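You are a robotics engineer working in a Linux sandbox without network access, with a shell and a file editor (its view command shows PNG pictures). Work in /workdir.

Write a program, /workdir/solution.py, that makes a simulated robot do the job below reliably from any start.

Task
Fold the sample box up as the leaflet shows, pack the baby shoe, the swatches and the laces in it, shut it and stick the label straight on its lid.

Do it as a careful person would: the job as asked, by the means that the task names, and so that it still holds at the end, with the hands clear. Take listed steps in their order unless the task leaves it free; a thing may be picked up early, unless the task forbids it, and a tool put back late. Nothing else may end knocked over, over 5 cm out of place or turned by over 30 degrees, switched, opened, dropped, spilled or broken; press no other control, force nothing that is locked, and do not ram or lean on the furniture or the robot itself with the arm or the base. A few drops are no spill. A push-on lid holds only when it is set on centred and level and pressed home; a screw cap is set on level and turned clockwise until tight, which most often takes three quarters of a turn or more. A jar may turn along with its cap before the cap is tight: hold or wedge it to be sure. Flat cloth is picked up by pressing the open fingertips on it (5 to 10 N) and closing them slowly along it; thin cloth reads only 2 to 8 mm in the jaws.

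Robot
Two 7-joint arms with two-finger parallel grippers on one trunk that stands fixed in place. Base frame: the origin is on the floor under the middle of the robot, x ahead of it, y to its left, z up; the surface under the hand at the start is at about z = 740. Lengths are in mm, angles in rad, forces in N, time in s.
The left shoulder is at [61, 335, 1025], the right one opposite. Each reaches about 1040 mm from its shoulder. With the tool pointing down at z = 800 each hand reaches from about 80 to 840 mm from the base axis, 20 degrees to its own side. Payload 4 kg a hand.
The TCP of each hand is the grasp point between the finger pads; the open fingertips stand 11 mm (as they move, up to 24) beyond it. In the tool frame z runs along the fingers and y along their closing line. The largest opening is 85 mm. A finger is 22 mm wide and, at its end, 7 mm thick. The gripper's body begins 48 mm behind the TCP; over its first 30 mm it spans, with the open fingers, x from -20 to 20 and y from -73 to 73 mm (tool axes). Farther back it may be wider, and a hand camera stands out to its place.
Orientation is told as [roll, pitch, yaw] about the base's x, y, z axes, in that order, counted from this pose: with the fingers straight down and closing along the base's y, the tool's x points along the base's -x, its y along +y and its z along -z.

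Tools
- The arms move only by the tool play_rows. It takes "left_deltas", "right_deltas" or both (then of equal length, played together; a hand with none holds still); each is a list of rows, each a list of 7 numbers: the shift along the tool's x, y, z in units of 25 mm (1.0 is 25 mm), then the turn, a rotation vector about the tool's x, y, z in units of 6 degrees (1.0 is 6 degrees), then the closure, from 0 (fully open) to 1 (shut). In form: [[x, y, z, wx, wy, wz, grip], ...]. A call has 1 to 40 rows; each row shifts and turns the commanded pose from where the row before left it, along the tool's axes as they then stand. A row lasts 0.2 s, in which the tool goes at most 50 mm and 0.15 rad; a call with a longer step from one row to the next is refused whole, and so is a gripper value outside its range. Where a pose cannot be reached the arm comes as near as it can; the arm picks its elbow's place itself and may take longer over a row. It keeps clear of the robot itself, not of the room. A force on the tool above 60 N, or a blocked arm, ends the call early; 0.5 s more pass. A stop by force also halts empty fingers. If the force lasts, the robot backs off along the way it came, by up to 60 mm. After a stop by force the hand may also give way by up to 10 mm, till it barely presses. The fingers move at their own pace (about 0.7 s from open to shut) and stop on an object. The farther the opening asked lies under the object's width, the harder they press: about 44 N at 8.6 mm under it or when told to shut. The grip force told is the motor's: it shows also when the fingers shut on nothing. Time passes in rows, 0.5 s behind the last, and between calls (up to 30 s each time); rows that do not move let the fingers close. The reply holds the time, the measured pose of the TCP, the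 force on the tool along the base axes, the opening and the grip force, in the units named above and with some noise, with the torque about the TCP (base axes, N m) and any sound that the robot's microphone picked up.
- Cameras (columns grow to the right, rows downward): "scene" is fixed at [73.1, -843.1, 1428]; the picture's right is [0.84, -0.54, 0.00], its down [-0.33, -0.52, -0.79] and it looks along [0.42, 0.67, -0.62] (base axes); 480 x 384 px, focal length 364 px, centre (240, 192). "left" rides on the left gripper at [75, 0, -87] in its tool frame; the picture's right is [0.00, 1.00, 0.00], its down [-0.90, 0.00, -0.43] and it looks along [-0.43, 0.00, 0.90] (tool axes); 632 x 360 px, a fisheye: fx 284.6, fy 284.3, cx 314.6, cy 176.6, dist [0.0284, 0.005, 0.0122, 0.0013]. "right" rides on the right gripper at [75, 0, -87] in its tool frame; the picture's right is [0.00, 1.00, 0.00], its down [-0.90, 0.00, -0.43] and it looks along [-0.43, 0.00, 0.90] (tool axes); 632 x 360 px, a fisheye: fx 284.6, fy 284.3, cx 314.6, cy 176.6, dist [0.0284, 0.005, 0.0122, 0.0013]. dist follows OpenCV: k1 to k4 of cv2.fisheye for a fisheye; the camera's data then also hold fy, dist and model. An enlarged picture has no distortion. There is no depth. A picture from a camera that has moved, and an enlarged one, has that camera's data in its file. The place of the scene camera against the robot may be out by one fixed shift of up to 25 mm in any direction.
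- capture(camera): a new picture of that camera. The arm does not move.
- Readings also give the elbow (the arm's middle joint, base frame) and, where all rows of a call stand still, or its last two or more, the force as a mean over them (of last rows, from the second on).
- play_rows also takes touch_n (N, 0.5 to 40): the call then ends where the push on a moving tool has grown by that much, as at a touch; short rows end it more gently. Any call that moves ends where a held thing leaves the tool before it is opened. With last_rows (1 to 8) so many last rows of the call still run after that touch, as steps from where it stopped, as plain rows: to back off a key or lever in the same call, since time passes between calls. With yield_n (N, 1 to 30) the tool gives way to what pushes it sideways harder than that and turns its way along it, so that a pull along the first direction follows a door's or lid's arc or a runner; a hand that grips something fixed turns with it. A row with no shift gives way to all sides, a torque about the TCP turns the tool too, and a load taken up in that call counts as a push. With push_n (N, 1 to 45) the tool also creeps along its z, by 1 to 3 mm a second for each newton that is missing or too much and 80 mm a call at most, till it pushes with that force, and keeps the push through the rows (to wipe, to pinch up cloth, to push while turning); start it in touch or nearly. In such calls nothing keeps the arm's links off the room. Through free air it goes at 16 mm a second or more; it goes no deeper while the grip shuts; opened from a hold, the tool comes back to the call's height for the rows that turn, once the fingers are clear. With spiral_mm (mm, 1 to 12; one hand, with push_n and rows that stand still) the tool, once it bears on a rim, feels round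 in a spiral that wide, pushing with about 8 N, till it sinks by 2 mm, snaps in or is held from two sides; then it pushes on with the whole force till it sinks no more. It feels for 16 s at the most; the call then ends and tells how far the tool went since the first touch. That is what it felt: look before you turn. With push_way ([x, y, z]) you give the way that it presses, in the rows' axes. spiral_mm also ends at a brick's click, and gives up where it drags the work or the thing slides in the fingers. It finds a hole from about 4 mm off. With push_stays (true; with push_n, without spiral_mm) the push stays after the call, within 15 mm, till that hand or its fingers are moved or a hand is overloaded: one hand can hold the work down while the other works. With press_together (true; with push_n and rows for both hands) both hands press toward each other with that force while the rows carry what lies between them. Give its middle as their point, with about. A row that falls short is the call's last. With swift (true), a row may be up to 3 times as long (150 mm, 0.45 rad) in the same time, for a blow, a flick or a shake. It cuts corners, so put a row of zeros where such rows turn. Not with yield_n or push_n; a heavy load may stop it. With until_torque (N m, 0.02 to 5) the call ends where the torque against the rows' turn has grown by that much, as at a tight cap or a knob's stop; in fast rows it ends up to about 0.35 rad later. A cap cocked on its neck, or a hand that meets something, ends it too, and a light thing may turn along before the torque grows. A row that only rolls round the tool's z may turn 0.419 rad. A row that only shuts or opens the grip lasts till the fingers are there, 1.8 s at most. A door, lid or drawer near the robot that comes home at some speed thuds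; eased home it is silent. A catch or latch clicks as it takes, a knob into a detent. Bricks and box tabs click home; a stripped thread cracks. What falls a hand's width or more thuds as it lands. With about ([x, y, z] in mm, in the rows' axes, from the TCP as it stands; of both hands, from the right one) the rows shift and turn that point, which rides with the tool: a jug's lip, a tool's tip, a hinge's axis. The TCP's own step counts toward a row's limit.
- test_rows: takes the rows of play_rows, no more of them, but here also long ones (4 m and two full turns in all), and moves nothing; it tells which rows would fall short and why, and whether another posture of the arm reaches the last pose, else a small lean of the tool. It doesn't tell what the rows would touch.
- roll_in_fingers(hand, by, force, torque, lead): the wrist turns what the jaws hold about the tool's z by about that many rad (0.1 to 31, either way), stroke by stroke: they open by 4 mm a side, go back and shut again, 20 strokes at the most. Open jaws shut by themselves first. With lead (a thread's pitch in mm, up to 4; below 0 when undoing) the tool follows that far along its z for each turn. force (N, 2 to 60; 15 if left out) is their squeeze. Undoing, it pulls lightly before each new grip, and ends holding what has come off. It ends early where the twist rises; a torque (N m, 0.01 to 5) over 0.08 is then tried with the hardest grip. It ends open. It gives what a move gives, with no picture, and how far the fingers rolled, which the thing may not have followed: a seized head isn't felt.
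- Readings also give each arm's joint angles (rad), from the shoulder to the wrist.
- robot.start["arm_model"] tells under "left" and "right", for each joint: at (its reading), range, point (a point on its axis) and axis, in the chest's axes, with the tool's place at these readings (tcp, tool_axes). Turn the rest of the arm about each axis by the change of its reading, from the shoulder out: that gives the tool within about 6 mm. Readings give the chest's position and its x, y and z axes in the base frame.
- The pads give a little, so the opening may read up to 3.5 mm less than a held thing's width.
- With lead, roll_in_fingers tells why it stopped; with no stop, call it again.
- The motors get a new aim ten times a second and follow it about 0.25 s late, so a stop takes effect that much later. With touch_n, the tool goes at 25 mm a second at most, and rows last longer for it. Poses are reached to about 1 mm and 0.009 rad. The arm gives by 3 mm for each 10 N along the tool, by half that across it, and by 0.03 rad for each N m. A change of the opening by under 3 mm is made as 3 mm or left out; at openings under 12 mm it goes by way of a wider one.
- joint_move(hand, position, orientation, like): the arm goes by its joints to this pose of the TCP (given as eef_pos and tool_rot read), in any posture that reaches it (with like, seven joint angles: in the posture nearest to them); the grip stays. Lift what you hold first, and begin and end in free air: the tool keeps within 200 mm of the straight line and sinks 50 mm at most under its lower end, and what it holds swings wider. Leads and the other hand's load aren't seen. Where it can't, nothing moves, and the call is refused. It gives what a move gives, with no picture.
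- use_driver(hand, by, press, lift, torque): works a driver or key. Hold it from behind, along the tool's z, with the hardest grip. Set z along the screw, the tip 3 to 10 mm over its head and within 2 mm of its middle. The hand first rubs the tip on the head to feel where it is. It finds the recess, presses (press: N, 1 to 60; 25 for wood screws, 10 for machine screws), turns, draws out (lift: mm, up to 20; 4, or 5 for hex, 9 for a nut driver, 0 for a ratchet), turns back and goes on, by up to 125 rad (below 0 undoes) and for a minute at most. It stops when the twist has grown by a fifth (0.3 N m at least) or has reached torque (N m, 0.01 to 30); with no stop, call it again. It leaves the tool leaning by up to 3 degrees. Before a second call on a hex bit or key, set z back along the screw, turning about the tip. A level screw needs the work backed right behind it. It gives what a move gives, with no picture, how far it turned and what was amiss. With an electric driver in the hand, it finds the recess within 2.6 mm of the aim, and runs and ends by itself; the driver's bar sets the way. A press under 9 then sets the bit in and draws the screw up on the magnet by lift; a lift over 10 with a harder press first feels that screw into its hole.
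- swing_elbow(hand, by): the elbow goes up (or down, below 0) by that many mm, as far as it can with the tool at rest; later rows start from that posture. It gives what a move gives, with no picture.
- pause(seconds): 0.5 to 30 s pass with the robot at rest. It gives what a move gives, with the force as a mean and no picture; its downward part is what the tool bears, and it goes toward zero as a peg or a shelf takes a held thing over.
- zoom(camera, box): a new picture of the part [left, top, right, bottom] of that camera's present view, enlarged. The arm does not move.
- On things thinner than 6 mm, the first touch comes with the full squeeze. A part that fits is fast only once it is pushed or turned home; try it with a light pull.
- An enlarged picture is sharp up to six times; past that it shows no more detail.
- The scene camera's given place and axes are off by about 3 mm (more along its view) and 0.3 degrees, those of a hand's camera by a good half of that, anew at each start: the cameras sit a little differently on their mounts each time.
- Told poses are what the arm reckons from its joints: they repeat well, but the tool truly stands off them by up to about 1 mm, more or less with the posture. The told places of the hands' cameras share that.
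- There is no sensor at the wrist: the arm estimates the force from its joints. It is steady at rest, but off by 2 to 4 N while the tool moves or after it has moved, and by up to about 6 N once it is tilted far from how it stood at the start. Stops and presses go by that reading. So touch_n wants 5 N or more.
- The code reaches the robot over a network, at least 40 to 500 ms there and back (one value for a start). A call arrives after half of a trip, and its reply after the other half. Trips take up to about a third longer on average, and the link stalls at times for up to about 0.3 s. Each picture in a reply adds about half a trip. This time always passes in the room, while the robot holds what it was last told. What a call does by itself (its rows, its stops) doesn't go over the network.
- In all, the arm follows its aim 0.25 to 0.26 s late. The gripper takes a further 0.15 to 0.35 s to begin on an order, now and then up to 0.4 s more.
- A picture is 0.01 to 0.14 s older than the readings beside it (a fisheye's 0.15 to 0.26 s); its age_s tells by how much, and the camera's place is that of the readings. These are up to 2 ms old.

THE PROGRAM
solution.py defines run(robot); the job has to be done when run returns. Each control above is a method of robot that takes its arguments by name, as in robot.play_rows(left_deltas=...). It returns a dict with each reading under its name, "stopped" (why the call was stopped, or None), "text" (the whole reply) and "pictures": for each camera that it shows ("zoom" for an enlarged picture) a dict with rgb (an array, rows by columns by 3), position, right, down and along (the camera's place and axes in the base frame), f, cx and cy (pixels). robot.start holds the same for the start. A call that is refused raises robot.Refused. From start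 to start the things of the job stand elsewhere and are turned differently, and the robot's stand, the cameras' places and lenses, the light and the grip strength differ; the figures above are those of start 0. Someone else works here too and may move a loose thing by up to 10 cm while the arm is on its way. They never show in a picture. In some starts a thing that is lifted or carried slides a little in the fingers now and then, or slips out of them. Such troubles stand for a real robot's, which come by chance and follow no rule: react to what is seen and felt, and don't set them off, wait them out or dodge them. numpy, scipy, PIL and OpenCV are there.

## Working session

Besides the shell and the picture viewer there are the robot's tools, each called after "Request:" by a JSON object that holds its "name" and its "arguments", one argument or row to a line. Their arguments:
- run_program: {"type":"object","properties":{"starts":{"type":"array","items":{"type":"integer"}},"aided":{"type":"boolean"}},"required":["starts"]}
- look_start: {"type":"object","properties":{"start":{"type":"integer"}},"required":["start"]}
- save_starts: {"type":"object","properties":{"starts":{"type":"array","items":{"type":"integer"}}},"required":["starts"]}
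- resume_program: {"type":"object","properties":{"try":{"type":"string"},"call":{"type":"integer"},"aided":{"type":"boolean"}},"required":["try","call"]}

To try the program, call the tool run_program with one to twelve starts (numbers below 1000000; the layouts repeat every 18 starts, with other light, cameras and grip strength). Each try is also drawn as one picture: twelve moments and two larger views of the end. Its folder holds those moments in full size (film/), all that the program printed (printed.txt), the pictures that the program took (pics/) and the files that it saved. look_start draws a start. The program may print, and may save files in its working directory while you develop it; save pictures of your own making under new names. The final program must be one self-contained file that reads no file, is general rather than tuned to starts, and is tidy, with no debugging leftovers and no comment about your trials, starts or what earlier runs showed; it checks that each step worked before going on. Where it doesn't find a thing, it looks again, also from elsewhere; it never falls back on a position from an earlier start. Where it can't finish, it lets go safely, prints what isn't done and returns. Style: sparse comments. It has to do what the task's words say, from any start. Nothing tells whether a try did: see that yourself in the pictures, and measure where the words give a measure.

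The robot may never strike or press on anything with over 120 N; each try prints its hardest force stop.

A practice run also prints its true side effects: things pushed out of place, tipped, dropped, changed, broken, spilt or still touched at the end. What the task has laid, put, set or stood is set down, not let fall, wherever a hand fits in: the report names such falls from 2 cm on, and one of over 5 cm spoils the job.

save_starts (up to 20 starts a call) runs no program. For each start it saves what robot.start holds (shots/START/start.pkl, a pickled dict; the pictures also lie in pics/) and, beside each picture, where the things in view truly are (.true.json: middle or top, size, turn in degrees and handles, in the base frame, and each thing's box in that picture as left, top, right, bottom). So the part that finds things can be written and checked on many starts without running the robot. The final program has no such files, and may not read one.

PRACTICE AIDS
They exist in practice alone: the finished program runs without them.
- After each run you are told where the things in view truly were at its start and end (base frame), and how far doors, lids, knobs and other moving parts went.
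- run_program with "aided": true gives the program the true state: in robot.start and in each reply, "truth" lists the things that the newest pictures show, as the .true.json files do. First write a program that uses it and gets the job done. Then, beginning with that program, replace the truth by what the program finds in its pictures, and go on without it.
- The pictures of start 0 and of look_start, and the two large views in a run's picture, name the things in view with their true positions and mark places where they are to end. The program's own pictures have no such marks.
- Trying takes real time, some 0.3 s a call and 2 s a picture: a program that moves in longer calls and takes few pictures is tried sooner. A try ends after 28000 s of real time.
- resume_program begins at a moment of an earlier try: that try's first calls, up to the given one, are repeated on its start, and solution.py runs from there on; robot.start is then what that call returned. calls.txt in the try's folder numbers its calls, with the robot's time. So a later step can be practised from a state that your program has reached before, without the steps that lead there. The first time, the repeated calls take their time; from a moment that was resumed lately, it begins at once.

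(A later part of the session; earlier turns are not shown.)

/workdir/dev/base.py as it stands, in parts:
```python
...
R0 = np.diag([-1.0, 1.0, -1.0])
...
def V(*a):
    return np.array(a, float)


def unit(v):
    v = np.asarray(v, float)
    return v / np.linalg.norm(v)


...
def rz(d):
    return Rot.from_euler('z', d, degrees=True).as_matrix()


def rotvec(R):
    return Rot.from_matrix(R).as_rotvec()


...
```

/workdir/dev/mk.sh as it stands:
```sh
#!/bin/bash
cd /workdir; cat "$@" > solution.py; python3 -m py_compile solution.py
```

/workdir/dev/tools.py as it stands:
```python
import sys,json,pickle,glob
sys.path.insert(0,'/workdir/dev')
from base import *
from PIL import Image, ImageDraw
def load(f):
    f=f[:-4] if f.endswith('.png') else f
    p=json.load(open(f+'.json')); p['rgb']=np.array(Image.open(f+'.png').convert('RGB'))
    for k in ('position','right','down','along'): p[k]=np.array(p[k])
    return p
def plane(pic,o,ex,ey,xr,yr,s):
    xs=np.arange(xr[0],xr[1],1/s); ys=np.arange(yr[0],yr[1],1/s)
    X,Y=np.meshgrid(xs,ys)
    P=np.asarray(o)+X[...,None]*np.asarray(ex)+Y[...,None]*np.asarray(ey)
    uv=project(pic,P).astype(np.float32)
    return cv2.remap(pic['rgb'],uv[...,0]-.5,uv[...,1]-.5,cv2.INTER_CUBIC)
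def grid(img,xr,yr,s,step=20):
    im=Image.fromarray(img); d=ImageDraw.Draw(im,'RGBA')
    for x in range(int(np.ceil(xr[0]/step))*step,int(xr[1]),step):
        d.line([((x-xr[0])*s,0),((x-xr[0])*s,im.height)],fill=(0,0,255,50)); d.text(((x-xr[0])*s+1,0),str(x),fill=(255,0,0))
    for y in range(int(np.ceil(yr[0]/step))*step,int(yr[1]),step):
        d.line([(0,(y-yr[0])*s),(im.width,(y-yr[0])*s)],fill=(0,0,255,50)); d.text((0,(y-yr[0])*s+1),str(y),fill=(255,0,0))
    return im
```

```bash
cd /workdir; python3 - <<'E'
import sys; sys.path.insert(0,'dev')
from tools import *
import json
for s in range(18):
    T={}
    for c in ('scene','left','right'):
        for t in json.load(open(f'shots/{s}/pics/000_{c}.true.json'))['things']: T[t['name']]=t
    print(s,T['sample box']['foot_top_z'],end='; ')
T={t['name']:t for t in json.load(open('shots/14/pics/000_right.true.json'))['things']}
p=load('shots/14/pics/000_right.png')
b=T['sample box']; R=rz(b['yaw']+90)
img=plane(p,V(*b['centre'][:2],742.8),R[:,0],-R[:,1],(-150,330),(-250,250),2)
grid(img,(-150,330),(-250,250),2).save('tmp/a.png')
E
ls runs/004_start1/pics | head -40
```

```text
0 [740.0, 743.0]; 1 [740.0, 743.0]; 2 [740.0, 743.0]; 3 [740.0, 743.0]; 4 [740.0, 743.0]; 5 [740.0, 743.0]; 6 [740.0, 743.0]; 7 [740.0, 743.0]; 8 [740.0, 743.0]; 9 [740.0, 743.0]; 10 [740.0, 743.0]; 11 [740.0, 743.0]; 12 [740.0, 743.0]; 13 [740.0, 743.0]; 14 [740.0, 743.0]; 15 [740.0, 743.0]; 16 [740.0, 743.0]; 17 [740.0, 743.0]; 000_left.json
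000_left.png
000_right.json
000_right.png
000_scene.json
000_scene.png
006_zoom.json
006_zoom.png
019_zoom.json
019_zoom.png
020_right.json
020_right.png
```

View /workdir/tmp/a.png

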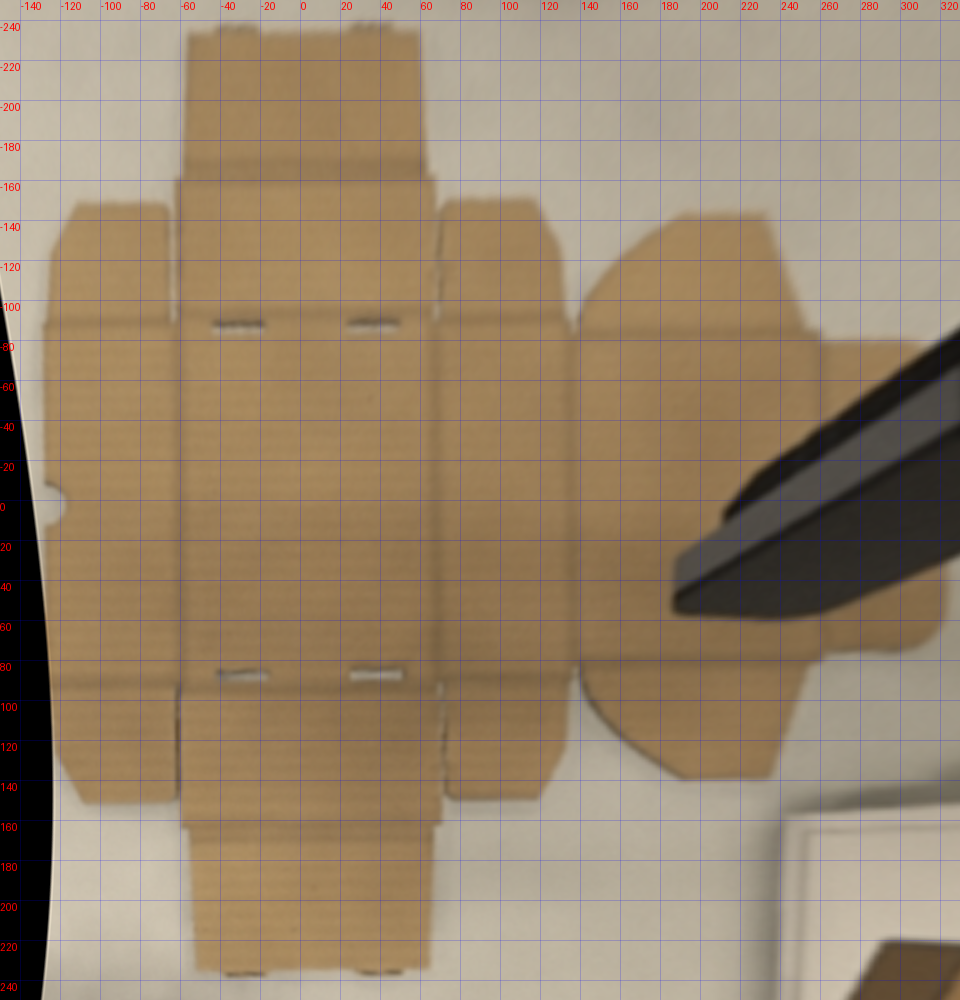

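```bash
cd /workdir; cat > dev/kin.py <<'E'
import pickle,sys
sys.path.insert(0,'/workdir/dev')
from base import *
S0=pickle.load(open('/workdir/shots/0/start.pkl','rb'))
class Kin:
    def __init__(s,h,st=S0):
        m=st['arm_model'][h]; s.at=V(*m['at']); s.ax=np.array([unit(a) for a in m['axis']]); s.pt=np.array(m['point'])+V(*st['chest position'])
        s.tcp=V(*m['tcp'])+V(*st['chest position']); s.R=np.array(m['tool_axes']).T; s.lim=np.array(m['range'])
    def fk(s,q):
        R=np.eye(3); t=np.zeros(3); ax=[];pt=[]
        for i in range(7):
            a=R@s.ax[i]; p=R@s.pt[i]+t; ax.append(a); pt.append(p)
            Q=cv2.Rodrigues(a*(q[i]-s.at[i]))[0]
            R=Q@R; t=Q@(t-p)+p
        return R@s.tcp+t,R@s.R,np.array(ax),np.array(pt)
    def ik(s,p,R,q,pref=None,n=60):
        q=q.copy()
        for _ in range(n):
            P,Q,ax,pt=s.fk(q)
            e=np.r_[(p-P)/300,rotvec(R@Q.T)]
            J=np.r_[np.cross(ax,P-pt).T/300,ax.T]
            Ji=J.T@np.linalg.inv(J@J.T+1e-4*np.eye(6))
            dq=Ji@e
            if pref is not None: dq+=(np.eye(7)-Ji@J)@((pref-q)*V(0,0,1,0,0,0,0))*0.3
            dq*=min(1,0.3/max(1e-9,abs(dq).max()))
            q=np.clip(q+dq,s.lim[:,0],s.lim[:,1])
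            if abs(dq).max()<1e-4: break
        return q,np.linalg.norm(e[:3])*300,np.degrees(np.linalg.norm(e[3:]))
E
python3 - <<'E'
import sys; sys.path.insert(0,'/workdir/dev')
from kin import *
np.set_printoptions(precision=0,suppress=True,linewidth=150)
for s in range(0,18,1):
    st=pickle.load(open(f'/workdir/shots/{s}/start.pkl','rb'))
    print(s,np.degrees(st['left_joint angles']),np.degrees(st['right_joint angles']),np.round(st['chest position']),np.round(st['arm_model']['left']['point'][0]))
for h,sg in (('left',1),('right',-1)):
    K=Kin(h)
    for q0 in ([0.5,0.5,0,1.4,0,1.2,0],[-0.5,0.5,0,1.4,0,1.2,0]):
        for yaw in (90,180,270):
            q,e,a=K.ik(V(450,0,950),rz(sg*yaw)@R0,V(*q0),pref=np.zeros(7),n=200)
            print(h,yaw*sg,np.degrees(q),round(e),round(a),K.fk(q)[3][3])
E
```

```text
0 [ 15.  25. -27.  80.  11.  77. 138.] [  34.   24.   67.   89.  -22.   81. -145.] [  -0.   -0. 1025.] [  60.  330. -128.]
1 [-30.  26. -59.  87.  22.  80. 149.] [ -8.  33. -45.  82.  23.  75. 141.] [   0.   -0. 1025.] [  60.  330. -128.]
2 [-13.  30. -44.  88.  22.  70. 145.] [-16.  16. -49.  88.  12.  81. 146.] [  -0.   -0. 1025.] [  60.  330. -128.]
3 [ -0.  19. -36.  86.  11.  79. 143.] [-33.  35. -76.  85.  34.  86. 138.] [   0.    0. 1025.] [  60.  330. -128.]
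4 [ -6.  19. -24.  83.   8.  80. 162.] [-13.  32. -50.  84.  25.  75. 142.] [  -0.   -0. 1025.] [  60.  330. -128.]
5 [ -5.  16. -38.  85.  10.  83. 147.] [-21.  36. -54.  85.  29.  75. 144.] [   0.    0. 1025.] [  60.  330. -128.]
6 [ -8.  22. -29.  88.  11.  73. 158.] [-23.  32. -59.  88.  28.  76. 141.] [  -0.    0. 1025.] [  60.  330. -128.]
7 [ -5.  27. -37.  76.  16.  82. 148.] [-21.  33. -53.  83.  27.  77. 147.] [  -0.    0. 1025.] [  60.  330. -128.]
8 [ -3.  17. -37.  86.  10.  80. 146.] [-25.  28. -53.  92.  23.  72. 148.] [  -0.    0. 1025.] [  60.  330. -128.]
9 [  26.   22.   51.   91.  -17.   76. -152.] [ 38.  18.  -7.  87.   2.  75. 135.] [  -0.   -0. 1025.] [  60.  330. -128.]
10 [-51.  39. -94.  92.  39.  91. 136.] [  7.  23. -34.  84.  13.  77. 138.] [   0.   -0. 1025.] [  60.  330. -128.]
11 [ 18.  23. -22.  77.   9.  81. 140.] [-40.  36. -82.  89.  36.  86. 137.] [   0.    0. 1025.] [  60.  330. -128.]
12 [-32.  40. -63.  81.  35.  80. 149.] [  8.  33. -31.  69.  16.  82. 143.] [   0.   -0. 1025.] [  60.  330. -128.]
13 [ -2.  22. -44.  82.  15.  82. 138.] [  38.   29.   65.   85.  -26.   82. -152.] [  -0.    0. 1025.] [  60.  330. -128.]
14 [-25.  35. -54.  86.  29.  74. 148.] [ -7.  33. -44.  81.  23.  76. 142.] [  -0.   -0. 1025.] [  60.  330. -128.]
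15 [ -8.  23. -32.  86.  13.  74. 155.] [-23.  34. -58.  91.  30.  72. 140.] [   0.   -0. 1025.] [  60.  330. -128.]
16 [-37.  43. -70.  83.  40.  82. 146.] [  1.  32. -35.  77.  18.  77. 144.] [  -0.    0. 1025.] [  60.  330. -128.]
17 [  1.  23. -42.  82.  16.  81. 137.] [-28.  42. -62.  79.  37.  80. 146.] [  -0.   -0. 1025.] [  60.  330. -128.]
left 90 [40. 32. -0. 81.  0. 67. 50.] 0 0 [ 233.  192. 1382.]
left 180 [ 40.  32.   0.  81.  -0.  67. -40.] 0 0 [ 233.  191. 1382.]
left 270 [  40.   32.    0.   81.   -0.   67. -130.] 0 0 [ 233.  191. 1382.]
left 90 [40. 32. -0. 81.  0. 67. 50.] 0 0 [ 233.  192. 1382.]
left 180 [ 40.  32.  -0.  81.   0.  67. -40.] 0 0 [ 233.  192. 1382.]
left 270 [  40.   32.    0.   81.   -0.   67. -130.] 0 0 [ 233.  191. 1382.]
right -90 [40. 32. -0. 81.  0. 67. 50.] 0 0 [ 233. -191. 1382.]
right -180 [ 40.  32.   0.  81.  -0.  67. -40.] 0 0 [ 233. -191. 1382.]
right -270 [  40.   32.    0.   81.   -0.   67. -130.] 0 0 [ 233. -191. 1382.]
right -90 [40. 32. -0. 81.  0. 67. 50.] 0 0 [ 233. -191. 1382.]
right -180 [ 40.  32.  -0.  81.   0.  67. -40.] 0 0 [ 233. -191. 1382.]
right -270 [  40.   32.    0.   81.   -0.   67. -130.] 0 0 [ 233. -191. 1382.]
```

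```bash
cd /workdir; cat > dev/core.py <<'E'
import math

import cv2
import numpy as np
from scipy.spatial.transform import Rotation as Rot

R0 = np.diag([-1.0, 1.0, -1.0])
TABLE = 740.0
CARD = 2.8
L, R = 1, -1
NAME = {L: 'left', R: 'right'}


def V(*a):
    return np.array(a, float)


def unit(v):
    v = np.asarray(v, float)
    return v / np.linalg.norm(v)


def cs(deg):
    return V(math.cos(math.radians(deg)), math.sin(math.radians(deg)))


def turn(axis, deg):
    return cv2.Rodrigues(np.asarray(axis, float) * math.radians(deg))[0]


def rz(deg):
    return turn((0, 0, 1), deg)


def rotvec(M):
    return Rot.from_matrix(M).as_rotvec()


def wrap(deg, period=360.0):
    return (deg + period / 2) % period - period / 2


# ---------------------------------------------------------------- arms
# A hand pose is [x, y, z, yaw, lean_x, lean_y, gap]: the point between the fingertips, the turn about the
# tool's axis, the way the wrist leans from the vertical (degrees) and the opening.

def tip_len(gap):
    return float(np.interp(gap, [0, 21, 42, 64, 85], [23.8, 23.5, 21.6, 17.6, 10.8]))


def tool_axes(q):
    return turn((-q[5], q[4], 0), 1) @ rz(q[3]) @ R0


def tcp(q):
    M = tool_axes(q)
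    return q[:3] - M[:, 2] * tip_len(q[6]), M


def shifted(q, d=(0, 0, 0), gap=None):
    q = q.copy()
    q[:3] += d
    if gap is not None:
        q[6] = gap
    return q


def raised(q, dz, gap=None):
    return shifted(q, (0, 0, dz), gap)


def backed(q, d, gap=None):
    return shifted(q, -tool_axes(q)[:, 2] * d, gap)


class Frame:
    """A place on the table: u ahead, v to the left, w up."""

    def __init__(self, x, y, yaw):
        self.o, self.yaw, self.M = V(x, y, TABLE), yaw, rz(yaw)

    def at(self, *p):
        return self.o + self.M @ V(*p)

    def local(self, p):
        return (np.asarray(p) - self.o) @ self.M

    def pose(self, s, u, v, w, yaw=0.0, lu=0.0, lv=0.0, gap=0.0):
        """Hand pose, written for the left side (s = L) and mirrored for the right."""
        return V(*self.at(u, s * v, w), self.yaw + s * yaw, *(self.M @ V(lu, s * lv, 0))[:2], gap)


class Arms:
    def __init__(self, robot):
        self.robot = robot
        self.last = robot.start
        self.aim = {}
        for h in NAME:
            self.aim[h] = V(0, 0, 0, h * 135, 0, 0, 0)
            self.aim[h][6] = self.width(h) if self.width(h) > 4 else 0
            self.settle(h)

    def read(self, h, key):
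        return self.last[NAME[h] + '_' + key]

    def force(self, h):
        return V(*self.read(h, 'wrist_force'))

    def width(self, h):
        return min(85.0, self.read(h, 'gripper_width'))

    def pose(self, h):
        M = Rot.from_euler('xyz', self.read(h, 'tool_rot')).as_matrix()
        up, q = M[:, 2], self.aim[h].copy()
        side = np.hypot(*up[:2])
        q[4:6] = up[:2] / max(side, 1e-9) * math.degrees(math.atan2(side, up[2]))
        flat = turn((-q[5], q[4], 0), -1) @ M
        q[3] += wrap(math.degrees(math.atan2(flat[1, 0], flat[0, 0])) - q[3])
        q[:3] = V(*self.read(h, 'eef_pos')) - up * tip_len(q[6])
        return q

    def settle(self, h):
        self.aim[h] = self.pose(h)

    def rows(self, h, way, speed, spin):
        q, out = self.aim[h], []
        for goal in way:
            (p, M), (p1, M1) = tcp(q), tcp(goal)
            angle = math.hypot(goal[3] - q[3], np.linalg.norm(goal[4:6] - q[4:6]) * 1.1)
            if np.linalg.norm(goal[4:6]) + np.linalg.norm(q[4:6]) > 40:
                angle *= 1.25
            n = max(1, math.ceil(max(np.linalg.norm(p1 - p) / speed, angle / spin) - 1e-6))
            for i in range(1, n + 1):
                mid = q + (goal - q) * i / n
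                p1, M1 = tcp(mid)
                row = [*(p1 - p) @ M / 25, *np.degrees(rotvec(M.T @ M1)) / 6, 1 - goal[6] / 85]
                out.append(([float(x) for x in row], shifted(mid, gap=goal[6])))
                p, M = p1, M1
            q = goal
        return out

    def go(self, ways, speed=40.0, spin=8.0, wait=0, **kw):
        """Moves the hands through their lists of poses at `speed` mm and `spin` degrees a row."""
        rows = {h: self.rows(h, way, speed, spin) for h, way in ways.items()}
        n = max(map(len, rows.values())) + wait
        for r in rows.values():
            r += [([0.0] * 6 + r[-1][0][6:], r[-1][1])] * (n - len(r))
        for i in range(0, n, 40):
            self.last = self.robot.play_rows(**{NAME[h] + '_deltas': [x[0] for x in r[i:i + 40]] for h, r in rows.items()}, **kw)
            for h, r in rows.items():
                self.aim[h] = r[min(n, i + 40) - 1][1]
                if self.last['stopped']:
                    self.settle(h)
            if self.last['stopped']:
                break
        return self.last['stopped']

    def move(self, h, *way, **kw):
        return self.go({h: way}, **kw)

    def pause(self, seconds):
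        self.last = self.robot.pause(seconds=seconds)

    def repose(self, h, q, like):
        p, M = tcp(q)
        self.last = self.robot.joint_move(hand=NAME[h], position=[float(x) for x in p], like=[math.radians(a) for a in like],
                                          orientation=[float(a) for a in Rot.from_matrix(M @ R0).as_euler('xyz')])
        self.aim[h] = shifted(q, gap=self.aim[h][6])
        self.settle(h)
E
cat > dev/dbg.py <<'E'


SHORT = {'front wall': 'F', 'back wall': 'B', 'lid': 'Lid', 'tuck flap': 'T', 'left front ear': 'LFe', 'left back ear': 'LBe',
         'right front ear': 'RFe', 'right back ear': 'RBe', 'left outer wall': 'LO', 'left wall top': 'LT', 'left inner wall': 'LI',
         'right outer wall': 'RO', 'right wall top': 'RT', 'right inner wall': 'RI', 'left lid wing': 'LW', 'right lid wing': 'RW'}
SEEN = {}


def truth(r):
    return {t['name']: t for t in r.get('truth', [])}


def true_frame(A):
    b = truth(A.last)['sample box']
    return Frame(*b['centre'][:2], wrap(b['yaw'] + 90))


def see(A, *names):
    best = None
    for cam in ('left', 'right', 'scene'):
        T = truth(A.robot.capture(camera=cam))
        if all('sample box ' + n in T for n in names):
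            return
    print('not listed', names)


def survey(A, tag=''):
    T = {}
    for cam in ('scene', 'left', 'right'):
        T.update(truth(A.robot.capture(camera=cam)))
    print(tag, 'ALL', ' '.join('%s%.0f' % (v, T['sample box ' + k]['now']) if 'sample box ' + k in T else v + '?' for k, v in SHORT.items()))
    return T


def log(A, tag='', hands=(), B=None):
    T = truth(A.last)
    s = '%s t%.0f' % (tag, A.last['t'])
    for h in hands:
        p, f = A.pose(h)[:3], A.force(h)
        d = A.aim[h][:3] - p
        if B is not None:
            p, f, d = B.local(p), f @ B.M, d @ B.M
        s += ' %s[%.1f %.1f %.1f] d[%.0f %.0f %.0f] f[%.0f %.0f %.0f]' % (NAME[h][0], *p, *d, *f)
        if A.width(h) > 1:
            s += ' w%.0f' % A.width(h)
    if 'sample box' in T:
        b = T['sample box']
        k = '%d,%d,%d,%d/%d' % (*b['centre'], wrap(b['yaw'] + 90), b['tilt'])
        if SEEN.get('box') != k:
            s += ' box' + k
        SEEN['box'] = k
    for k, v in SHORT.items():
        if 'sample box ' + k in T:
            a = T['sample box ' + k]['now']
            if abs(a - SEEN.get(k, 0)) > 0.9:
                s += ' %s%.0f' % (v, a)
                SEEN[k] = a
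    if A.last['stopped']:
        s += ' STOP:' + str(A.last['stopped'])[:80]
    for ln in A.last['text'].split('\n'):
        if ln and not ln.startswith(('t:', 'left_', 'right_', 'chest', 'left joints', 'right joints')):
            s += ' |' + ln[:100]
    print(s)
E
cat > dev/e5.py <<'E'


def travel(A, goals, z=TABLE + 130):
    ways = {}
    for h, q in goals.items():
        a = A.aim[h]
        ways[h] = [raised(a, max(0, z - a[2])), raised(q, max(0, z - q[2])), q]
    A.go(ways)
    for h in goals:
        A.settle(h)


def press(A, h, q, n, bias=(0, 0, 0)):
    A.move(h, raised(q, -n * 0.45), speed=6)
    d = (A.force(h) - V(*bias)) * V(0.4, 0.4, 0)
    A.move(h, shifted(A.aim[h], d), speed=6, wait=1)


def edge_pose(B, s, hinge, e, yaw, a, r, w=0.0):
    c, sn = cs(a)
    x, z = r * c + (1.4 - w) * sn + 6.5, 1.4 + r * sn - (1.4 - w) * c
    return B.pose(s, hinge[0] + e[0] * x, hinge[1] + e[1] * x, z, yaw)


def peel(A, B, h, s, hinge, e, yaw, length, pre, steps, w=0.0):
    P = lambda a, r: edge_pose(B, s, hinge, e, yaw, a, r, w)
    A.move(h, raised(P(0, length + 6), -0.6), raised(P(0, length - pre(0)), -0.6), speed=4)
    log(A, 'push', [h, -h], B)
    a0 = 0
    for a1 in steps:
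        A.move(h, *[P(a, length - pre(a)) for a in np.linspace(a0, a1, int(math.radians(a1 - a0) * length / 7) + 2)[1:]])
        log(A, 'a%d' % a1, [h], B)
        a0 = a1


def run(robot):
    A = Arms(robot)
    B = true_frame(A)
    x = int(B.o[0])
    for h in (L, R):
        A.repose(h, B.pose(h, 0, 180, 230, 180), (20, 30, 0, 80, 0, 70, -30))
    log(A, 'ready', (L, R), B)
    if x == 499:
        hq = B.pose(L, 35, 50, CARD, 180)
        travel(A, {L: raised(hq, 5), R: raised(edge_pose(B, R, (-64, 45), (-1, 0), 270, 0, 73.5), 5)})
        see(A, 'front wall')
        press(A, L, hq, 30, B.M @ V(4, 0, 0))
        peel(A, B, R, R, (-64, 45), (-1, 0), 270, 67.5, lambda a: 9, (45, 80))
        for dwell in (0, 10, 20, 40):
            P = lambda a, r: edge_pose(B, R, (-64, 45), (-1, 0), 270, a, r)
            q = A.aim[R]
            if dwell == 0:
                A.move(R, raised(q, 25), speed=15)
                A.move(R, raised(P(20, 75), 60), P(20, 75), speed=20)
                log(A, 'rel', [R], B)
            A.move(R, *[P(a, 52) for a in range(30, 105, 10)], speed=10)
            log(A, 'in', [R], B)
            for _ in range(dwell // 10):
                A.pause(10)
            log(A, 'dwelt%d' % dwell, [R], B)
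            A.move(R, *[P(a, 52) for a in range(90, 25, -15)], P(20, 75), speed=20)
            log(A, 'out', [R], B)
    elif x == 439:
        hq = B.pose(R, 0, 30, CARD, 180)
        travel(A, {R: raised(hq, 5), L: raised(edge_pose(B, L, (0, 166), (0, 1), 180, 0, 75), 5)})
        see(A, 'left inner wall', 'left wall top', 'left outer wall')
        press(A, R, hq, 30, B.M @ V(0, -4, 0))
        peel(A, B, L, L, (0, 166), (0, 1), 180, 68, lambda a: 9 if a < 120 else 9 - (a - 120) / 8, (10, 30, 60, 90, 120, 150, 172))
        A.pause(5)
        log(A, 'dwelt', [L], B)
        A.move(L, raised(A.aim[L], 100), speed=20)
        log(A, 'rel', [L], B)
        travel(A, {L: raised(edge_pose(B, L, (0, 93.3), (0, 1), 180, 0, 84), 5)})
        survey(A)
        see(A, 'left inner wall', 'left wall top', 'left outer wall')
        peel(A, B, L, L, (0, 93.3), (0, 1), 180, 75, lambda a: 9, (10, 30, 50, 70, 90))
        A.move(L, shifted(A.aim[L], B.M @ V(0, 80, 0)), speed=20)
        log(A, 'rel', [L], B)
    elif x == 387:
        hq = B.pose(R, -5, -45, CARD, 0)
        travel(A, {R: raised(hq, 5), L: raised(edge_pose(B, L, (64, 102), (1, 0), 270, 0, 189), 5)})
        see(A, 'lid', 'back wall', 'left lid wing')
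        press(A, R, hq, 30, B.M @ V(-3, 0, 0))
        peel(A, B, L, L, (64, 102), (1, 0), 270, 182.5, lambda a: 6 + a / 30, (5, 15, 30, 45, 60))
        A.move(L, raised(A.aim[L], 60), speed=20)
        log(A, 'rel', [L], B)
    elif x == 376:
        hq = B.pose(L, -5, 0, CARD, 0)
        travel(A, {L: raised(hq, 5), R: raised(edge_pose(B, R, (64, 30), (1, 0), 270, 0, 260), 5)})
        see(A, 'lid', 'back wall', 'tuck flap')
        press(A, L, hq, 30, B.M @ V(-3, 0, 0))
        peel(A, B, R, R, (64, 30), (1, 0), 270, 254, lambda a: 6 + a / 10, (5, 15, 30, 45, 60))
        A.move(R, raised(A.aim[R], 60), speed=20)
        log(A, 'rel', [R], B)
E
dev/mk.sh dev/core.py dev/dbg.py dev/e5.py
```

```text
(no output)
```

Request:
{"name": "run_program", "arguments": {
  "starts": [14,16,8,13],
  "aided": true
}}

```text
start 14: the program ran to its end; ended at 130 s after 26 calls; force stops 0; side effects: sample box is still touched; picture: runs/014_start14/film.png
truly, at the start (base frame, mm): sample box middle [499.0, 31.0, 741.0], turned -87.0 degrees; baby shoe middle [430.0, -272.0, 762.0], turned 92.0 degrees; sample box inside top [503.0, 31.0, 743.0], turned -87.0 degrees; swatches middle [657.0, -300.0, 748.0], turned 6.0 degrees; laces middle [415.0, 345.0, 749.0], turned -164.0 degrees; label middle [535.0, 404.0, 815.0], turned -80.0 degrees; sample box left inner wall middle [487.0, 232.0, 741.0], turned to 0.0 degrees (shut 90.0, open 0.0); label feeder middle [571.0, 410.0, 777.0], turned -80.0 degrees; sample box left wall top middle [489.0, 195.0, 741.0], turned to 0.0 degrees (shut 90.0, open 0.0); sample box right inner wall middle [511.0, -171.0, 741.0], turned to 0.0 degrees (shut 90.0, open 0.0); sample box right wall top middle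 [509.0, -134.0, 741.0], turned to 0.0 degrees (shut 90.0, open 0.0); sample box right outer wall middle [506.0, -97.0, 741.0], turned to 0.0 degrees (shut 90.0, open 0.0); sample box left outer wall middle [491.0, 158.0, 741.0], turned to 0.0 degrees (shut 90.0, open 0.0); sample box left back ear middle [588.0, 155.0, 741.0], turned to 0.0 degrees (shut 90.0, open 0.0); sample box right back ear middle [602.0, -82.0, 741.0], turned to 0.0 degrees (shut 90.0, open 0.0); sample box right front ear middle [409.0, -94.0, 741.0], turned to -0.0 degrees (shut 90.0, open 0.0)
truly, at the end (base frame, mm): sample box middle [501.0, 29.0, 741.0], turned -85.0 degrees; baby shoe middle [430.0, -272.0, 762.0], turned 92.0 degrees; sample box inside top [505.0, 30.0, 743.0], turned -85.0 degrees; swatches middle [657.0, -300.0, 748.0], turned 6.0 degrees; laces middle [415.0, 345.0, 749.0], turned -164.0 degrees; label middle [535.0, 404.0, 815.0], turned -80.0 degrees; sample box front wall middle [403.0, 22.0, 742.0], turned to 0.0 degrees (shut 90.0, open 0.0); sample box back wall middle [599.0, 37.0, 741.0], turned to 0.0 degrees (shut 90.0, open 0.0); sample box left outer wall middle [491.0, 157.0, 742.0], turned to 0.0 degrees (shut 90.0, open 0.0); sample box left back ear middle [588.0, 156.0, 742.0], turned to 0.0 degrees (shut 90.0, open 0.0); sample box right front ear middle [414.0, -97.0, 742.0], turned to 0.0 degrees (shut 90.0, open 0.0); sample box left wall top middle [488.0, 194.0, 742.0], turned to -0.0 degrees (shut 90.0, open 0.0); sample box left front ear middle [395.0, 140.0, 742.0], turned to 0.0 degrees (shut 90.0, open 0.0); sample box left inner wall middle [485.0, 230.0, 742.0], turned to -0.0 degrees (shut 90.0, open 0.0); sample box lid middle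 [695.0, 45.0, 742.0], turned to -0.0 degrees (shut 90.0, open 0.0); sample box left lid wing middle [687.0, 152.0, 741.0], turned to 0.0 degrees (shut 90.0, open 0.0)
truly, parts that move: sample box left inner wall turns from 90 (shut) to 0 (open) degrees: 0 at the start, 0 to 0 on the way, -0 at the end; sample box left wall top turns from 90 (shut) to 0 (open) degrees: 0 at the start, 0 to 0 on the way, -0 at the end; sample box right inner wall turns from 90 (shut) to 0 (open) degrees: 0 at the start, 0 to 0 on the way, 0 at the end; sample box right wall top turns from 90 (shut) to 0 (open) degrees: 0 at the start, 0 to 0 on the way, -0 at the end; sample box right outer wall turns from 90 (shut) to 0 (open) degrees: 0 at the start, 0 to 0.1 on the way, 0 at the end; sample box left outer wall turns from 90 (shut) to 0 (open) degrees: 0 at the start, 0 to 0 on the way, 0 at the end; sample box left back ear turns from 90 (shut) to 0 (open) degrees: 0 at the start, 0 to 0 on the way, 0 at the end; sample box right back ear turns from 90 (shut) to 0 (open) degrees: 0 at the start, 0 to 0 on the way, 0 at the end
ready t18 l[-0.3 180.0 243.3] d[-0 -0 -1] f[0 -0 0] w85 r[-0.3 -179.8 243.0] d[0 0 0] f[1 -1 -1] w85 box499,31,741,3/0
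push t28 r[-135.8 -46.2 0.1] d[7 1 -1] f[-9 -3 3] l[35.9 49.8 2.8] d[-5 2 -14] f[1 1 21] box500,30,741,4/0
a45 t30 r[-113.2 -44.6 42.4] d[0 -0 -1] f[1 1 -1] box501,30,741,5/0
a80 t32 r[-82.8 -45.3 59.3] d[1 0 -1] f[1 1 -0]
rel t35 r[-142.1 -44.3 26.0] d[1 -1 -0] f[1 -1 -0]
in t38 r[-62.9 -45.1 53.8] d[0 0 -1] f[-0 -1 -1]
dwelt0 t38 r[-62.9 -45.1 53.8] d[0 0 -1] f[-0 -1 -1]
out t40 r[-141.8 -44.9 26.4] d[0 -0 -1] f[1 -1 0]
in t43 r[-63.1 -44.9 54.0] d[0 -0 -1] f[1 -1 -0]
dwelt10 t54 r[-63.5 -44.9 54.1] d[1 -0 -1] f[0 -1 0]
out t56 r[-141.8 -45.2 26.8] d[0 0 -1] f[2 -1 0]
in t59 r[-63.2 -44.7 54.3] d[0 -0 -1] f[1 -0 -2]
dwelt20 t80 r[-63.5 -44.5 54.4] d[1 -1 -2] f[1 -0 -2]
out t82 r[-141.5 -45.0 27.2] d[0 0 -1] f[2 0 -0]
in t85 r[-63.5 -45.2 54.4] d[1 0 -2] f[1 -1 -1]
dwelt40 t128 r[-63.6 -45.0 54.6] d[1 -0 -2] f[1 -1 -1] box501,29,741,5/0
out t130 r[-142.3 -45.3 27.5] d[1 0 -2] f[2 -2 -1]

start 16: the program ran to its end; ended at 67 s after 28 calls; force stops 0; side effects: sample box is still touched; picture: runs/014_start16/film.png
truly, at the start (base frame, mm): sample box middle [439.0, 88.0, 741.0], turned -99.0 degrees; baby shoe middle [424.0, -257.0, 762.0], turned 57.0 degrees; sample box inside top [443.0, 87.0, 743.0], turned -99.0 degrees; swatches middle [594.0, -205.0, 748.0], turned -57.0 degrees; laces middle [503.0, 417.0, 749.0], turned -94.0 degrees; label middle [643.0, 293.0, 815.0], turned -97.0 degrees; sample box left inner wall middle [472.0, 287.0, 741.0], turned to 0.0 degrees (shut 90.0, open 0.0); label feeder middle [679.0, 289.0, 777.0], turned -97.0 degrees; sample box left wall top middle [466.0, 251.0, 741.0], turned to 0.0 degrees (shut 90.0, open 0.0); sample box right back ear middle [515.0, -45.0, 741.0], turned to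 0.0 degrees (shut 90.0, open 0.0); sample box left outer wall middle [460.0, 214.0, 741.0], turned to 0.0 degrees (shut 90.0, open 0.0); sample box left back ear middle [554.0, 189.0, 741.0], turned to 0.0 degrees (shut 90.0, open 0.0); sample box right inner wall middle [406.0, -111.0, 741.0], turned to 0.0 degrees (shut 90.0, open 0.0); sample box right lid wing middle [614.0, -50.0, 741.0], turned to 0.0 degrees (shut 90.0, open 0.0); sample box right wall top middle [412.0, -75.0, 741.0], turned to 0.0 degrees (shut 90.0, open 0.0); sample box right outer wall middle [418.0, -38.0, 741.0], turned to 0.0 degrees (shut 90.0, open 0.0)
truly, at the end (base frame, mm): sample box middle [440.0, 89.0, 741.0], turned -99.0 degrees; baby shoe middle [424.0, -257.0, 762.0], turned 57.0 degrees; sample box inside top [443.0, 88.0, 743.0], turned -99.0 degrees; swatches middle [594.0, -205.0, 748.0], turned -57.0 degrees; laces middle [503.0, 417.0, 749.0], turned -94.0 degrees; sample box left inner wall middle [467.0, 254.0, 776.0], turned to 85.2 degrees (shut 90.0, open 0.0); sample box left wall top middle [467.0, 251.0, 742.0], turned to 5.0 degrees (shut 90.0, open 0.0); sample box right outer wall middle [419.0, -37.0, 742.0], turned to 0.0 degrees (shut 90.0, open 0.0); sample box back wall middle [536.0, 72.0, 741.0], turned to 0.0 degrees (shut 90.0, open 0.0); sample box left outer wall middle [460.0, 214.0, 741.0], turned to 0.0 degrees (shut 90.0, open 0.0); sample box front wall middle [343.0, 105.0, 742.0], turned to 0.0 degrees (shut 90.0, open 0.0); sample box right back ear middle [515.0, -44.0, 742.0], turned to 0.0 degrees (shut 90.0, open 0.0); sample box right front ear middle [325.0, -13.0, 742.0], turned to 0.0 degrees (shut 90.0, open 0.0); sample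 box right wall top middle [412.0, -74.0, 742.0], turned to -0.0 degrees (shut 90.0, open 0.0); sample box left front ear middle [364.0, 222.0, 742.0], turned to 0.0 degrees (shut 90.0, open 0.0); sample box left back ear middle [554.0, 190.0, 742.0], turned to 0.0 degrees (shut 90.0, open 0.0)
truly, parts that move: sample box left inner wall turns from 90 (shut) to 0 (open) degrees: 0 at the start, 0 to 154.4 on the way, 85.2 at the end; sample box left wall top turns from 90 (shut) to 0 (open) degrees: 0 at the start, 0 to 18.7 on the way, 5 at the end; sample box right back ear turns from 90 (shut) to 0 (open) degrees: 0 at the start, 0 to 0 on the way, 0 at the end; sample box left outer wall turns from 90 (shut) to 0 (open) degrees: 0 at the start, -0.1 to 2.4 on the way, 0 at the end; sample box left back ear turns from 90 (shut) to 0 (open) degrees: 0 at the start, 0 to 0 on the way, 0 at the end; sample box right inner wall turns from 90 (shut) to 0 (open) degrees: 0 at the start, 0 to 0 on the way, 0 at the end; sample box right lid wing turns from 90 (shut) to 0 (open) degrees: 0 at the start, 0 to 0 on the way, 0 at the end; sample box right wall top turns from 90 (shut) to 0 (open) degrees: 0 at the start, 0 to 0 on the way, -0 at the end
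ready t19 l[-0.4 180.3 243.0] d[0 0 -0] f[-0 0 0] w85 r[-0.2 -179.5 242.9] d[0 0 0] f[0 1 -0] w85 box439,88,741,-9/0
push t28 l[0.6 239.0 0.0] d[-1 -8 -1] f[1 12 2] r[1.1 -30.0 2.6] d[-3 -2 -13] f[-3 -6 23]
a10 t29 l[0.6 237.9 11.7] d[-1 -7 -1] f[1 13 -0] LT5 LI5
a30 t31 l[0.7 231.0 31.5] d[-1 -7 -2] f[1 12 4] LT13 LI14
a60 t33 l[0.6 208.3 56.1] d[-1 -5 -4] f[-1 8 8] LT9 LI49
a90 t35 l[0.2 174.4 66.3] d[-0 -0 -6] f[-1 5 12] LT3 LI87
a120 t38 l[0.1 143.8 53.9] d[-0 0 -1] f[1 2 2] LT8 LI112
a150 t40 l[-0.1 118.6 34.5] d[0 0 -1] f[-1 4 2] LO2 LI142
a172 t41 l[0.3 107.9 13.0] d[-0 -0 -1] f[-2 4 4] LO0 LT18 LI154
dwelt t47 l[0.3 107.8 12.8] d[-0 0 -1] f[-0 4 4]
rel t49 l[-0.3 107.8 112.5] d[0 0 -1] f[1 -1 -1] LT7 LI91
 ALL F0 B0 Lid? T? LFe0 LBe0 RFe0 RBe0 LO0 LT8 LI104 RO0 RT-0 RI? LW? RW?
push t56 l[-0.4 174.0 1.4] d[0 -8 -2] f[1 14 6] r[1.3 -29.7 2.6] d[-3 -2 -13] f[-2 -4 23] LT12 LI138
a10 t58 l[-0.1 165.8 12.1] d[0 -1 -1] f[-1 3 0] LT11 LI124
a30 t60 l[-0.3 158.0 33.9] d[0 -0 -1] f[-0 0 -2] box440,88,741,-9/0 LO2 LT9 LI112
a50 t61 l[-0.7 143.6 51.7] d[1 -0 -1] f[-1 4 -1] LI114
a70 t63 l[-0.2 124.4 64.0] d[0 -1 -1] f[0 2 -1] LO0 LT8 LI91
a90 t65 l[-0.7 101.2 67.9] d[1 0 -1] f[2 2 -2]
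rel t67 l[-0.9 182.1 68.4] d[1 -1 -1] f[3 -1 2] box440,89,741,-9/0 LT5 LI85

start 8: the program ran to its end; ended at 44 s after 13 calls; force stops 0; side effects: sample box is still touched; picture: runs/014_start8/film.png
truly, at the start (base frame, mm): sample box middle [387.0, -6.0, 741.0], turned -94.0 degrees; baby shoe middle [378.0, -318.0, 762.0], turned -71.0 degrees; sample box inside top [391.0, -6.0, 743.0], turned -94.0 degrees; swatches middle [501.0, -303.0, 748.0], turned -14.0 degrees; laces middle [342.0, 334.0, 749.0], turned 126.0 degrees; label middle [545.0, 301.0, 815.0], turned -74.0 degrees; sample box right inner wall middle [373.0, -207.0, 741.0], turned to 0.0 degrees (shut 90.0, open 0.0); sample box right back ear middle [475.0, -131.0, 741.0], turned to 0.0 degrees (shut 90.0, open 0.0); sample box right wall top middle [376.0, -171.0, 741.0], turned to 0.0 degrees (shut 90.0, open 0.0); sample box right outer wall middle [378.0, -133.0, 741.0], turned to 0.0 degrees (shut 90.0, open 0.0); sample box right lid wing middle [574.0, -127.0, 741.0], turned to 0.0 degrees (shut 90.0, open 0.0); football boot middle [483.0, -458.0, 775.0], turned 90.0 degrees; leaflet middle [742.0, -367.0, 873.0], turned -91.0 degrees; sample box left wall top middle [399.0, 158.0, 741.0], turned to 0.0 degrees (shut 90.0, open 0.0); sample box left inner wall middle [402.0, 195.0, 741.0], turned to 0.0 degrees (shut 90.0, open 0.0); sample box left outer wall middle [396.0, 121.0, 741.0], turned to 0.0 degrees (shut 90.0, open 0.0)
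truly, at the end (base frame, mm): sample box middle [387.0, -6.0, 741.0], turned -94.0 degrees; baby shoe middle [378.0, -318.0, 762.0], turned -71.0 degrees; sample box inside top [391.0, -6.0, 743.0], turned -94.0 degrees; swatches middle [501.0, -303.0, 748.0], turned -14.0 degrees; label middle [545.0, 301.0, 815.0], turned -74.0 degrees; sample box left outer wall middle [396.0, 121.0, 741.0], turned to 0.0 degrees (shut 90.0, open 0.0); sample box front wall middle [290.0, 1.0, 741.0], turned to 0.0 degrees (shut 90.0, open 0.0); sample box back wall middle [484.0, -13.0, 749.0], turned to 12.6 degrees (shut 90.0, open 0.0); sample box left front ear middle [299.0, 119.0, 742.0], turned to 0.0 degrees (shut 90.0, open 0.0); sample box left wall top middle [399.0, 158.0, 742.0], turned to -0.0 degrees (shut 90.0, open 0.0); sample box left back ear middle [491.0, 106.0, 749.0], turned to 0.0 degrees (shut 90.0, open 0.0); sample box left inner wall middle [401.0, 195.0, 742.0], turned to -0.0 degrees (shut 90.0, open 0.0); sample box right outer wall middle [378.0, -133.0, 741.0], turned to 0.0 degrees (shut 90.0, open 0.0); sample box right front ear middle [282.0, -118.0, 742.0], turned to 0.0 degrees (shut 90.0, open 0.0); sample box right back ear middle [475.0, -131.0, 749.0], turned to -0.0 degrees (shut 90.0, open 0.0); sample box lid middle [579.0, -19.0, 767.0], turned to -2.2 degrees (shut 90.0, open 0.0)
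truly, parts that move: sample box right inner wall turns from 90 (shut) to 0 (open) degrees: 0 at the start, 0 to 0 on the way, 0 at the end; sample box right back ear turns from 90 (shut) to 0 (open) degrees: 0 at the start, 0 to 0 on the way, -0 at the end; sample box right wall top turns from 90 (shut) to 0 (open) degrees: 0 at the start, 0 to 0 on the way, 0 at the end; sample box right outer wall turns from 90 (shut) to 0 (open) degrees: 0 at the start, 0 to 0 on the way, 0 at the end; sample box right lid wing turns from 90 (shut) to 0 (open) degrees: 0 at the start, 0 to 0 on the way, 0 at the end; sample box left wall top turns from 90 (shut) to 0 (open) degrees: 0 at the start, 0 to 0 on the way, -0 at the end; sample box left inner wall turns from 90 (shut) to 0 (open) degrees: 0 at the start, 0 to 0 on the way, -0 at the end; sample box left outer wall turns from 90 (shut) to 0 (open) degrees: 0 at the start, 0 to 0 on the way, 0 at the end
ready t20 l[-0.0 180.4 243.4] d[-0 -0 -0] f[3 -0 -1] w85 r[-0.6 -180.0 242.8] d[0 0 0] f[1 1 -1] w85 box387,-6,741,-4/0
push t32 l[251.9 102.3 1.2] d[-5 -0 -2] f[12 -0 -0] r[-3.5 45.4 2.5] d[-1 -3 -13] f[-2 -2 24]
a5 t33 l[251.0 102.3 17.3] d[-5 -0 -2] f[10 0 -0] B3 Lid3 LW2
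a15 t36 l[244.6 102.7 47.8] d[-4 -1 -2] f[10 1 -1] B9 Lid9 LW4
a30 t38 l[225.9 103.4 89.8] d[-3 -1 -2] f[10 -0 2] B20 Lid14
a45 t40 l[197.9 103.5 126.7] d[-3 -2 -3] f[8 2 2] B35 LW5
a60 t43 l[162.0 103.6 155.1] d[-3 -2 -3] f[8 2 4] B49
rel t44 l[158.9 102.2 212.4] d[0 -0 -1] f[1 -1 -0] B13

start 13: the program ran to its end; ended at 40 s after 13 calls; force stops 0; side effects: sample box is still touched; picture: runs/014_start13/film.png
truly, at the start (base frame, mm): sample box middle [376.0, -65.0, 741.0], turned -94.0 degrees; baby shoe middle [333.0, -393.0, 762.0], turned 62.0 degrees; sample box inside top [380.0, -65.0, 743.0], turned -94.0 degrees; swatches middle [458.0, -433.0, 748.0], turned 109.0 degrees; laces middle [290.0, 190.0, 749.0], turned 91.0 degrees; label middle [482.0, 255.0, 815.0], turned -123.0 degrees; label feeder middle [513.0, 234.0, 777.0], turned -123.0 degrees; sample box left inner wall middle [391.0, 136.0, 741.0], turned to 0.0 degrees (shut 90.0, open 0.0); sample box left wall top middle [388.0, 99.0, 741.0], turned to 0.0 degrees (shut 90.0, open 0.0); leaflet middle [739.0, -459.0, 873.0], turned -90.0 degrees; sample box left outer wall middle [385.0, 62.0, 741.0], turned to 0.0 degrees (shut 90.0, open 0.0); sample box left back ear middle [481.0, 46.0, 741.0], turned to 0.0 degrees (shut 90.0, open 0.0); sample box right back ear middle [463.0, -191.0, 741.0], turned to 0.0 degrees (shut 90.0, open 0.0); sample box right inner wall middle [361.0, -266.0, 741.0], turned to 0.0 degrees (shut 90.0, open 0.0); sample box right lid wing middle [562.0, -187.0, 741.0], turned to 0.0 degrees (shut 90.0, open 0.0); sample box right wall top middle [363.0, -229.0, 741.0], turned to 0.0 degrees (shut 90.0, open 0.0)
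truly, at the end (base frame, mm): sample box middle [376.0, -65.0, 741.0], turned -94.0 degrees; baby shoe middle [333.0, -393.0, 762.0], turned 62.0 degrees; sample box inside top [380.0, -66.0, 743.0], turned -94.0 degrees; swatches middle [458.0, -433.0, 748.0], turned 109.0 degrees; laces middle [290.0, 190.0, 749.0], turned 91.0 degrees; label middle [482.0, 255.0, 815.0], turned -123.0 degrees; sample box front wall middle [278.0, -58.0, 742.0], turned to 0.0 degrees (shut 90.0, open 0.0); sample box back wall middle [474.0, -73.0, 741.0], turned to 0.0 degrees (shut 90.0, open 0.0); sample box left outer wall middle [386.0, 62.0, 741.0], turned to 0.0 degrees (shut 90.0, open 0.0); sample box right outer wall middle [366.0, -192.0, 741.0], turned to 0.0 degrees (shut 90.0, open 0.0); sample box left front ear middle [289.0, 60.0, 742.0], turned to 0.0 degrees (shut 90.0, open 0.0); sample box right front ear middle [270.0, -176.0, 742.0], turned to 0.0 degrees (shut 90.0, open 0.0); sample box left back ear middle [481.0, 46.0, 742.0], turned to 0.0 degrees (shut 90.0, open 0.0); sample box right back ear middle [463.0, -191.0, 742.0], turned to 0.0 degrees (shut 90.0, open 0.0); sample box left wall top middle [388.0, 99.0, 742.0], turned to -0.0 degrees (shut 90.0, open 0.0); sample box right wall top middle [363.0, -230.0, 742.0], turned to -0.0 degrees (shut 90.0, open 0.0)
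truly, parts that move: sample box left inner wall turns from 90 (shut) to 0 (open) degrees: 0 at the start, 0 to 0 on the way, 0 at the end; sample box left wall top turns from 90 (shut) to 0 (open) degrees: 0 at the start, 0 to 0 on the way, -0 at the end; sample box left outer wall turns from 90 (shut) to 0 (open) degrees: 0 at the start, 0 to 0 on the way, 0 at the end; sample box left back ear turns from 90 (shut) to 0 (open) degrees: 0 at the start, 0 to 0 on the way, 0 at the end; sample box right back ear turns from 90 (shut) to 0 (open) degrees: 0 at the start, 0 to 0 on the way, 0 at the end; sample box right inner wall turns from 90 (shut) to 0 (open) degrees: 0 at the start, 0 to 0 on the way, 0 at the end; sample box right lid wing turns from 90 (shut) to 0 (open) degrees: 0 at the start, 0 to 0 on the way, -0 at the end; sample box right wall top turns from 90 (shut) to 0 (open) degrees: 0 at the start, 0 to 0 on the way, -0 at the end
ready t17 l[0.1 179.7 243.2] d[0 0 0] f[-0 1 0] w85 r[0.1 -180.0 243.1] d[0 0 0] f[1 -0 -1] w85 box376,-65,741,-4/0
push t27 r[323.0 -29.8 2.0] d[-5 -0 -3] f[8 1 -1] l[-4.7 0.5 2.2] d[-1 3 -13] f[-4 4 24]
a5 t28 r[321.6 -29.8 24.4] d[-4 -0 -3] f[9 1 0] B2 Lid4 T2
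a15 t30 r[313.1 -29.9 66.4] d[-4 -0 -3] f[7 -0 -0] B6 Lid10 T5
a30 t33 r[285.3 -29.9 124.6] d[-2 -0 -2] f[4 -1 0] B12 Lid22 T6
a45 t35 r[243.5 -30.0 173.7] d[0 0 -1] f[1 -1 -1] B0
a60 t38 r[192.6 -29.8 211.1] d[0 -0 -1] f[1 0 -1]
rel t40 r[193.9 -29.5 270.0] d[-1 -1 0] f[2 -0 -1]
```

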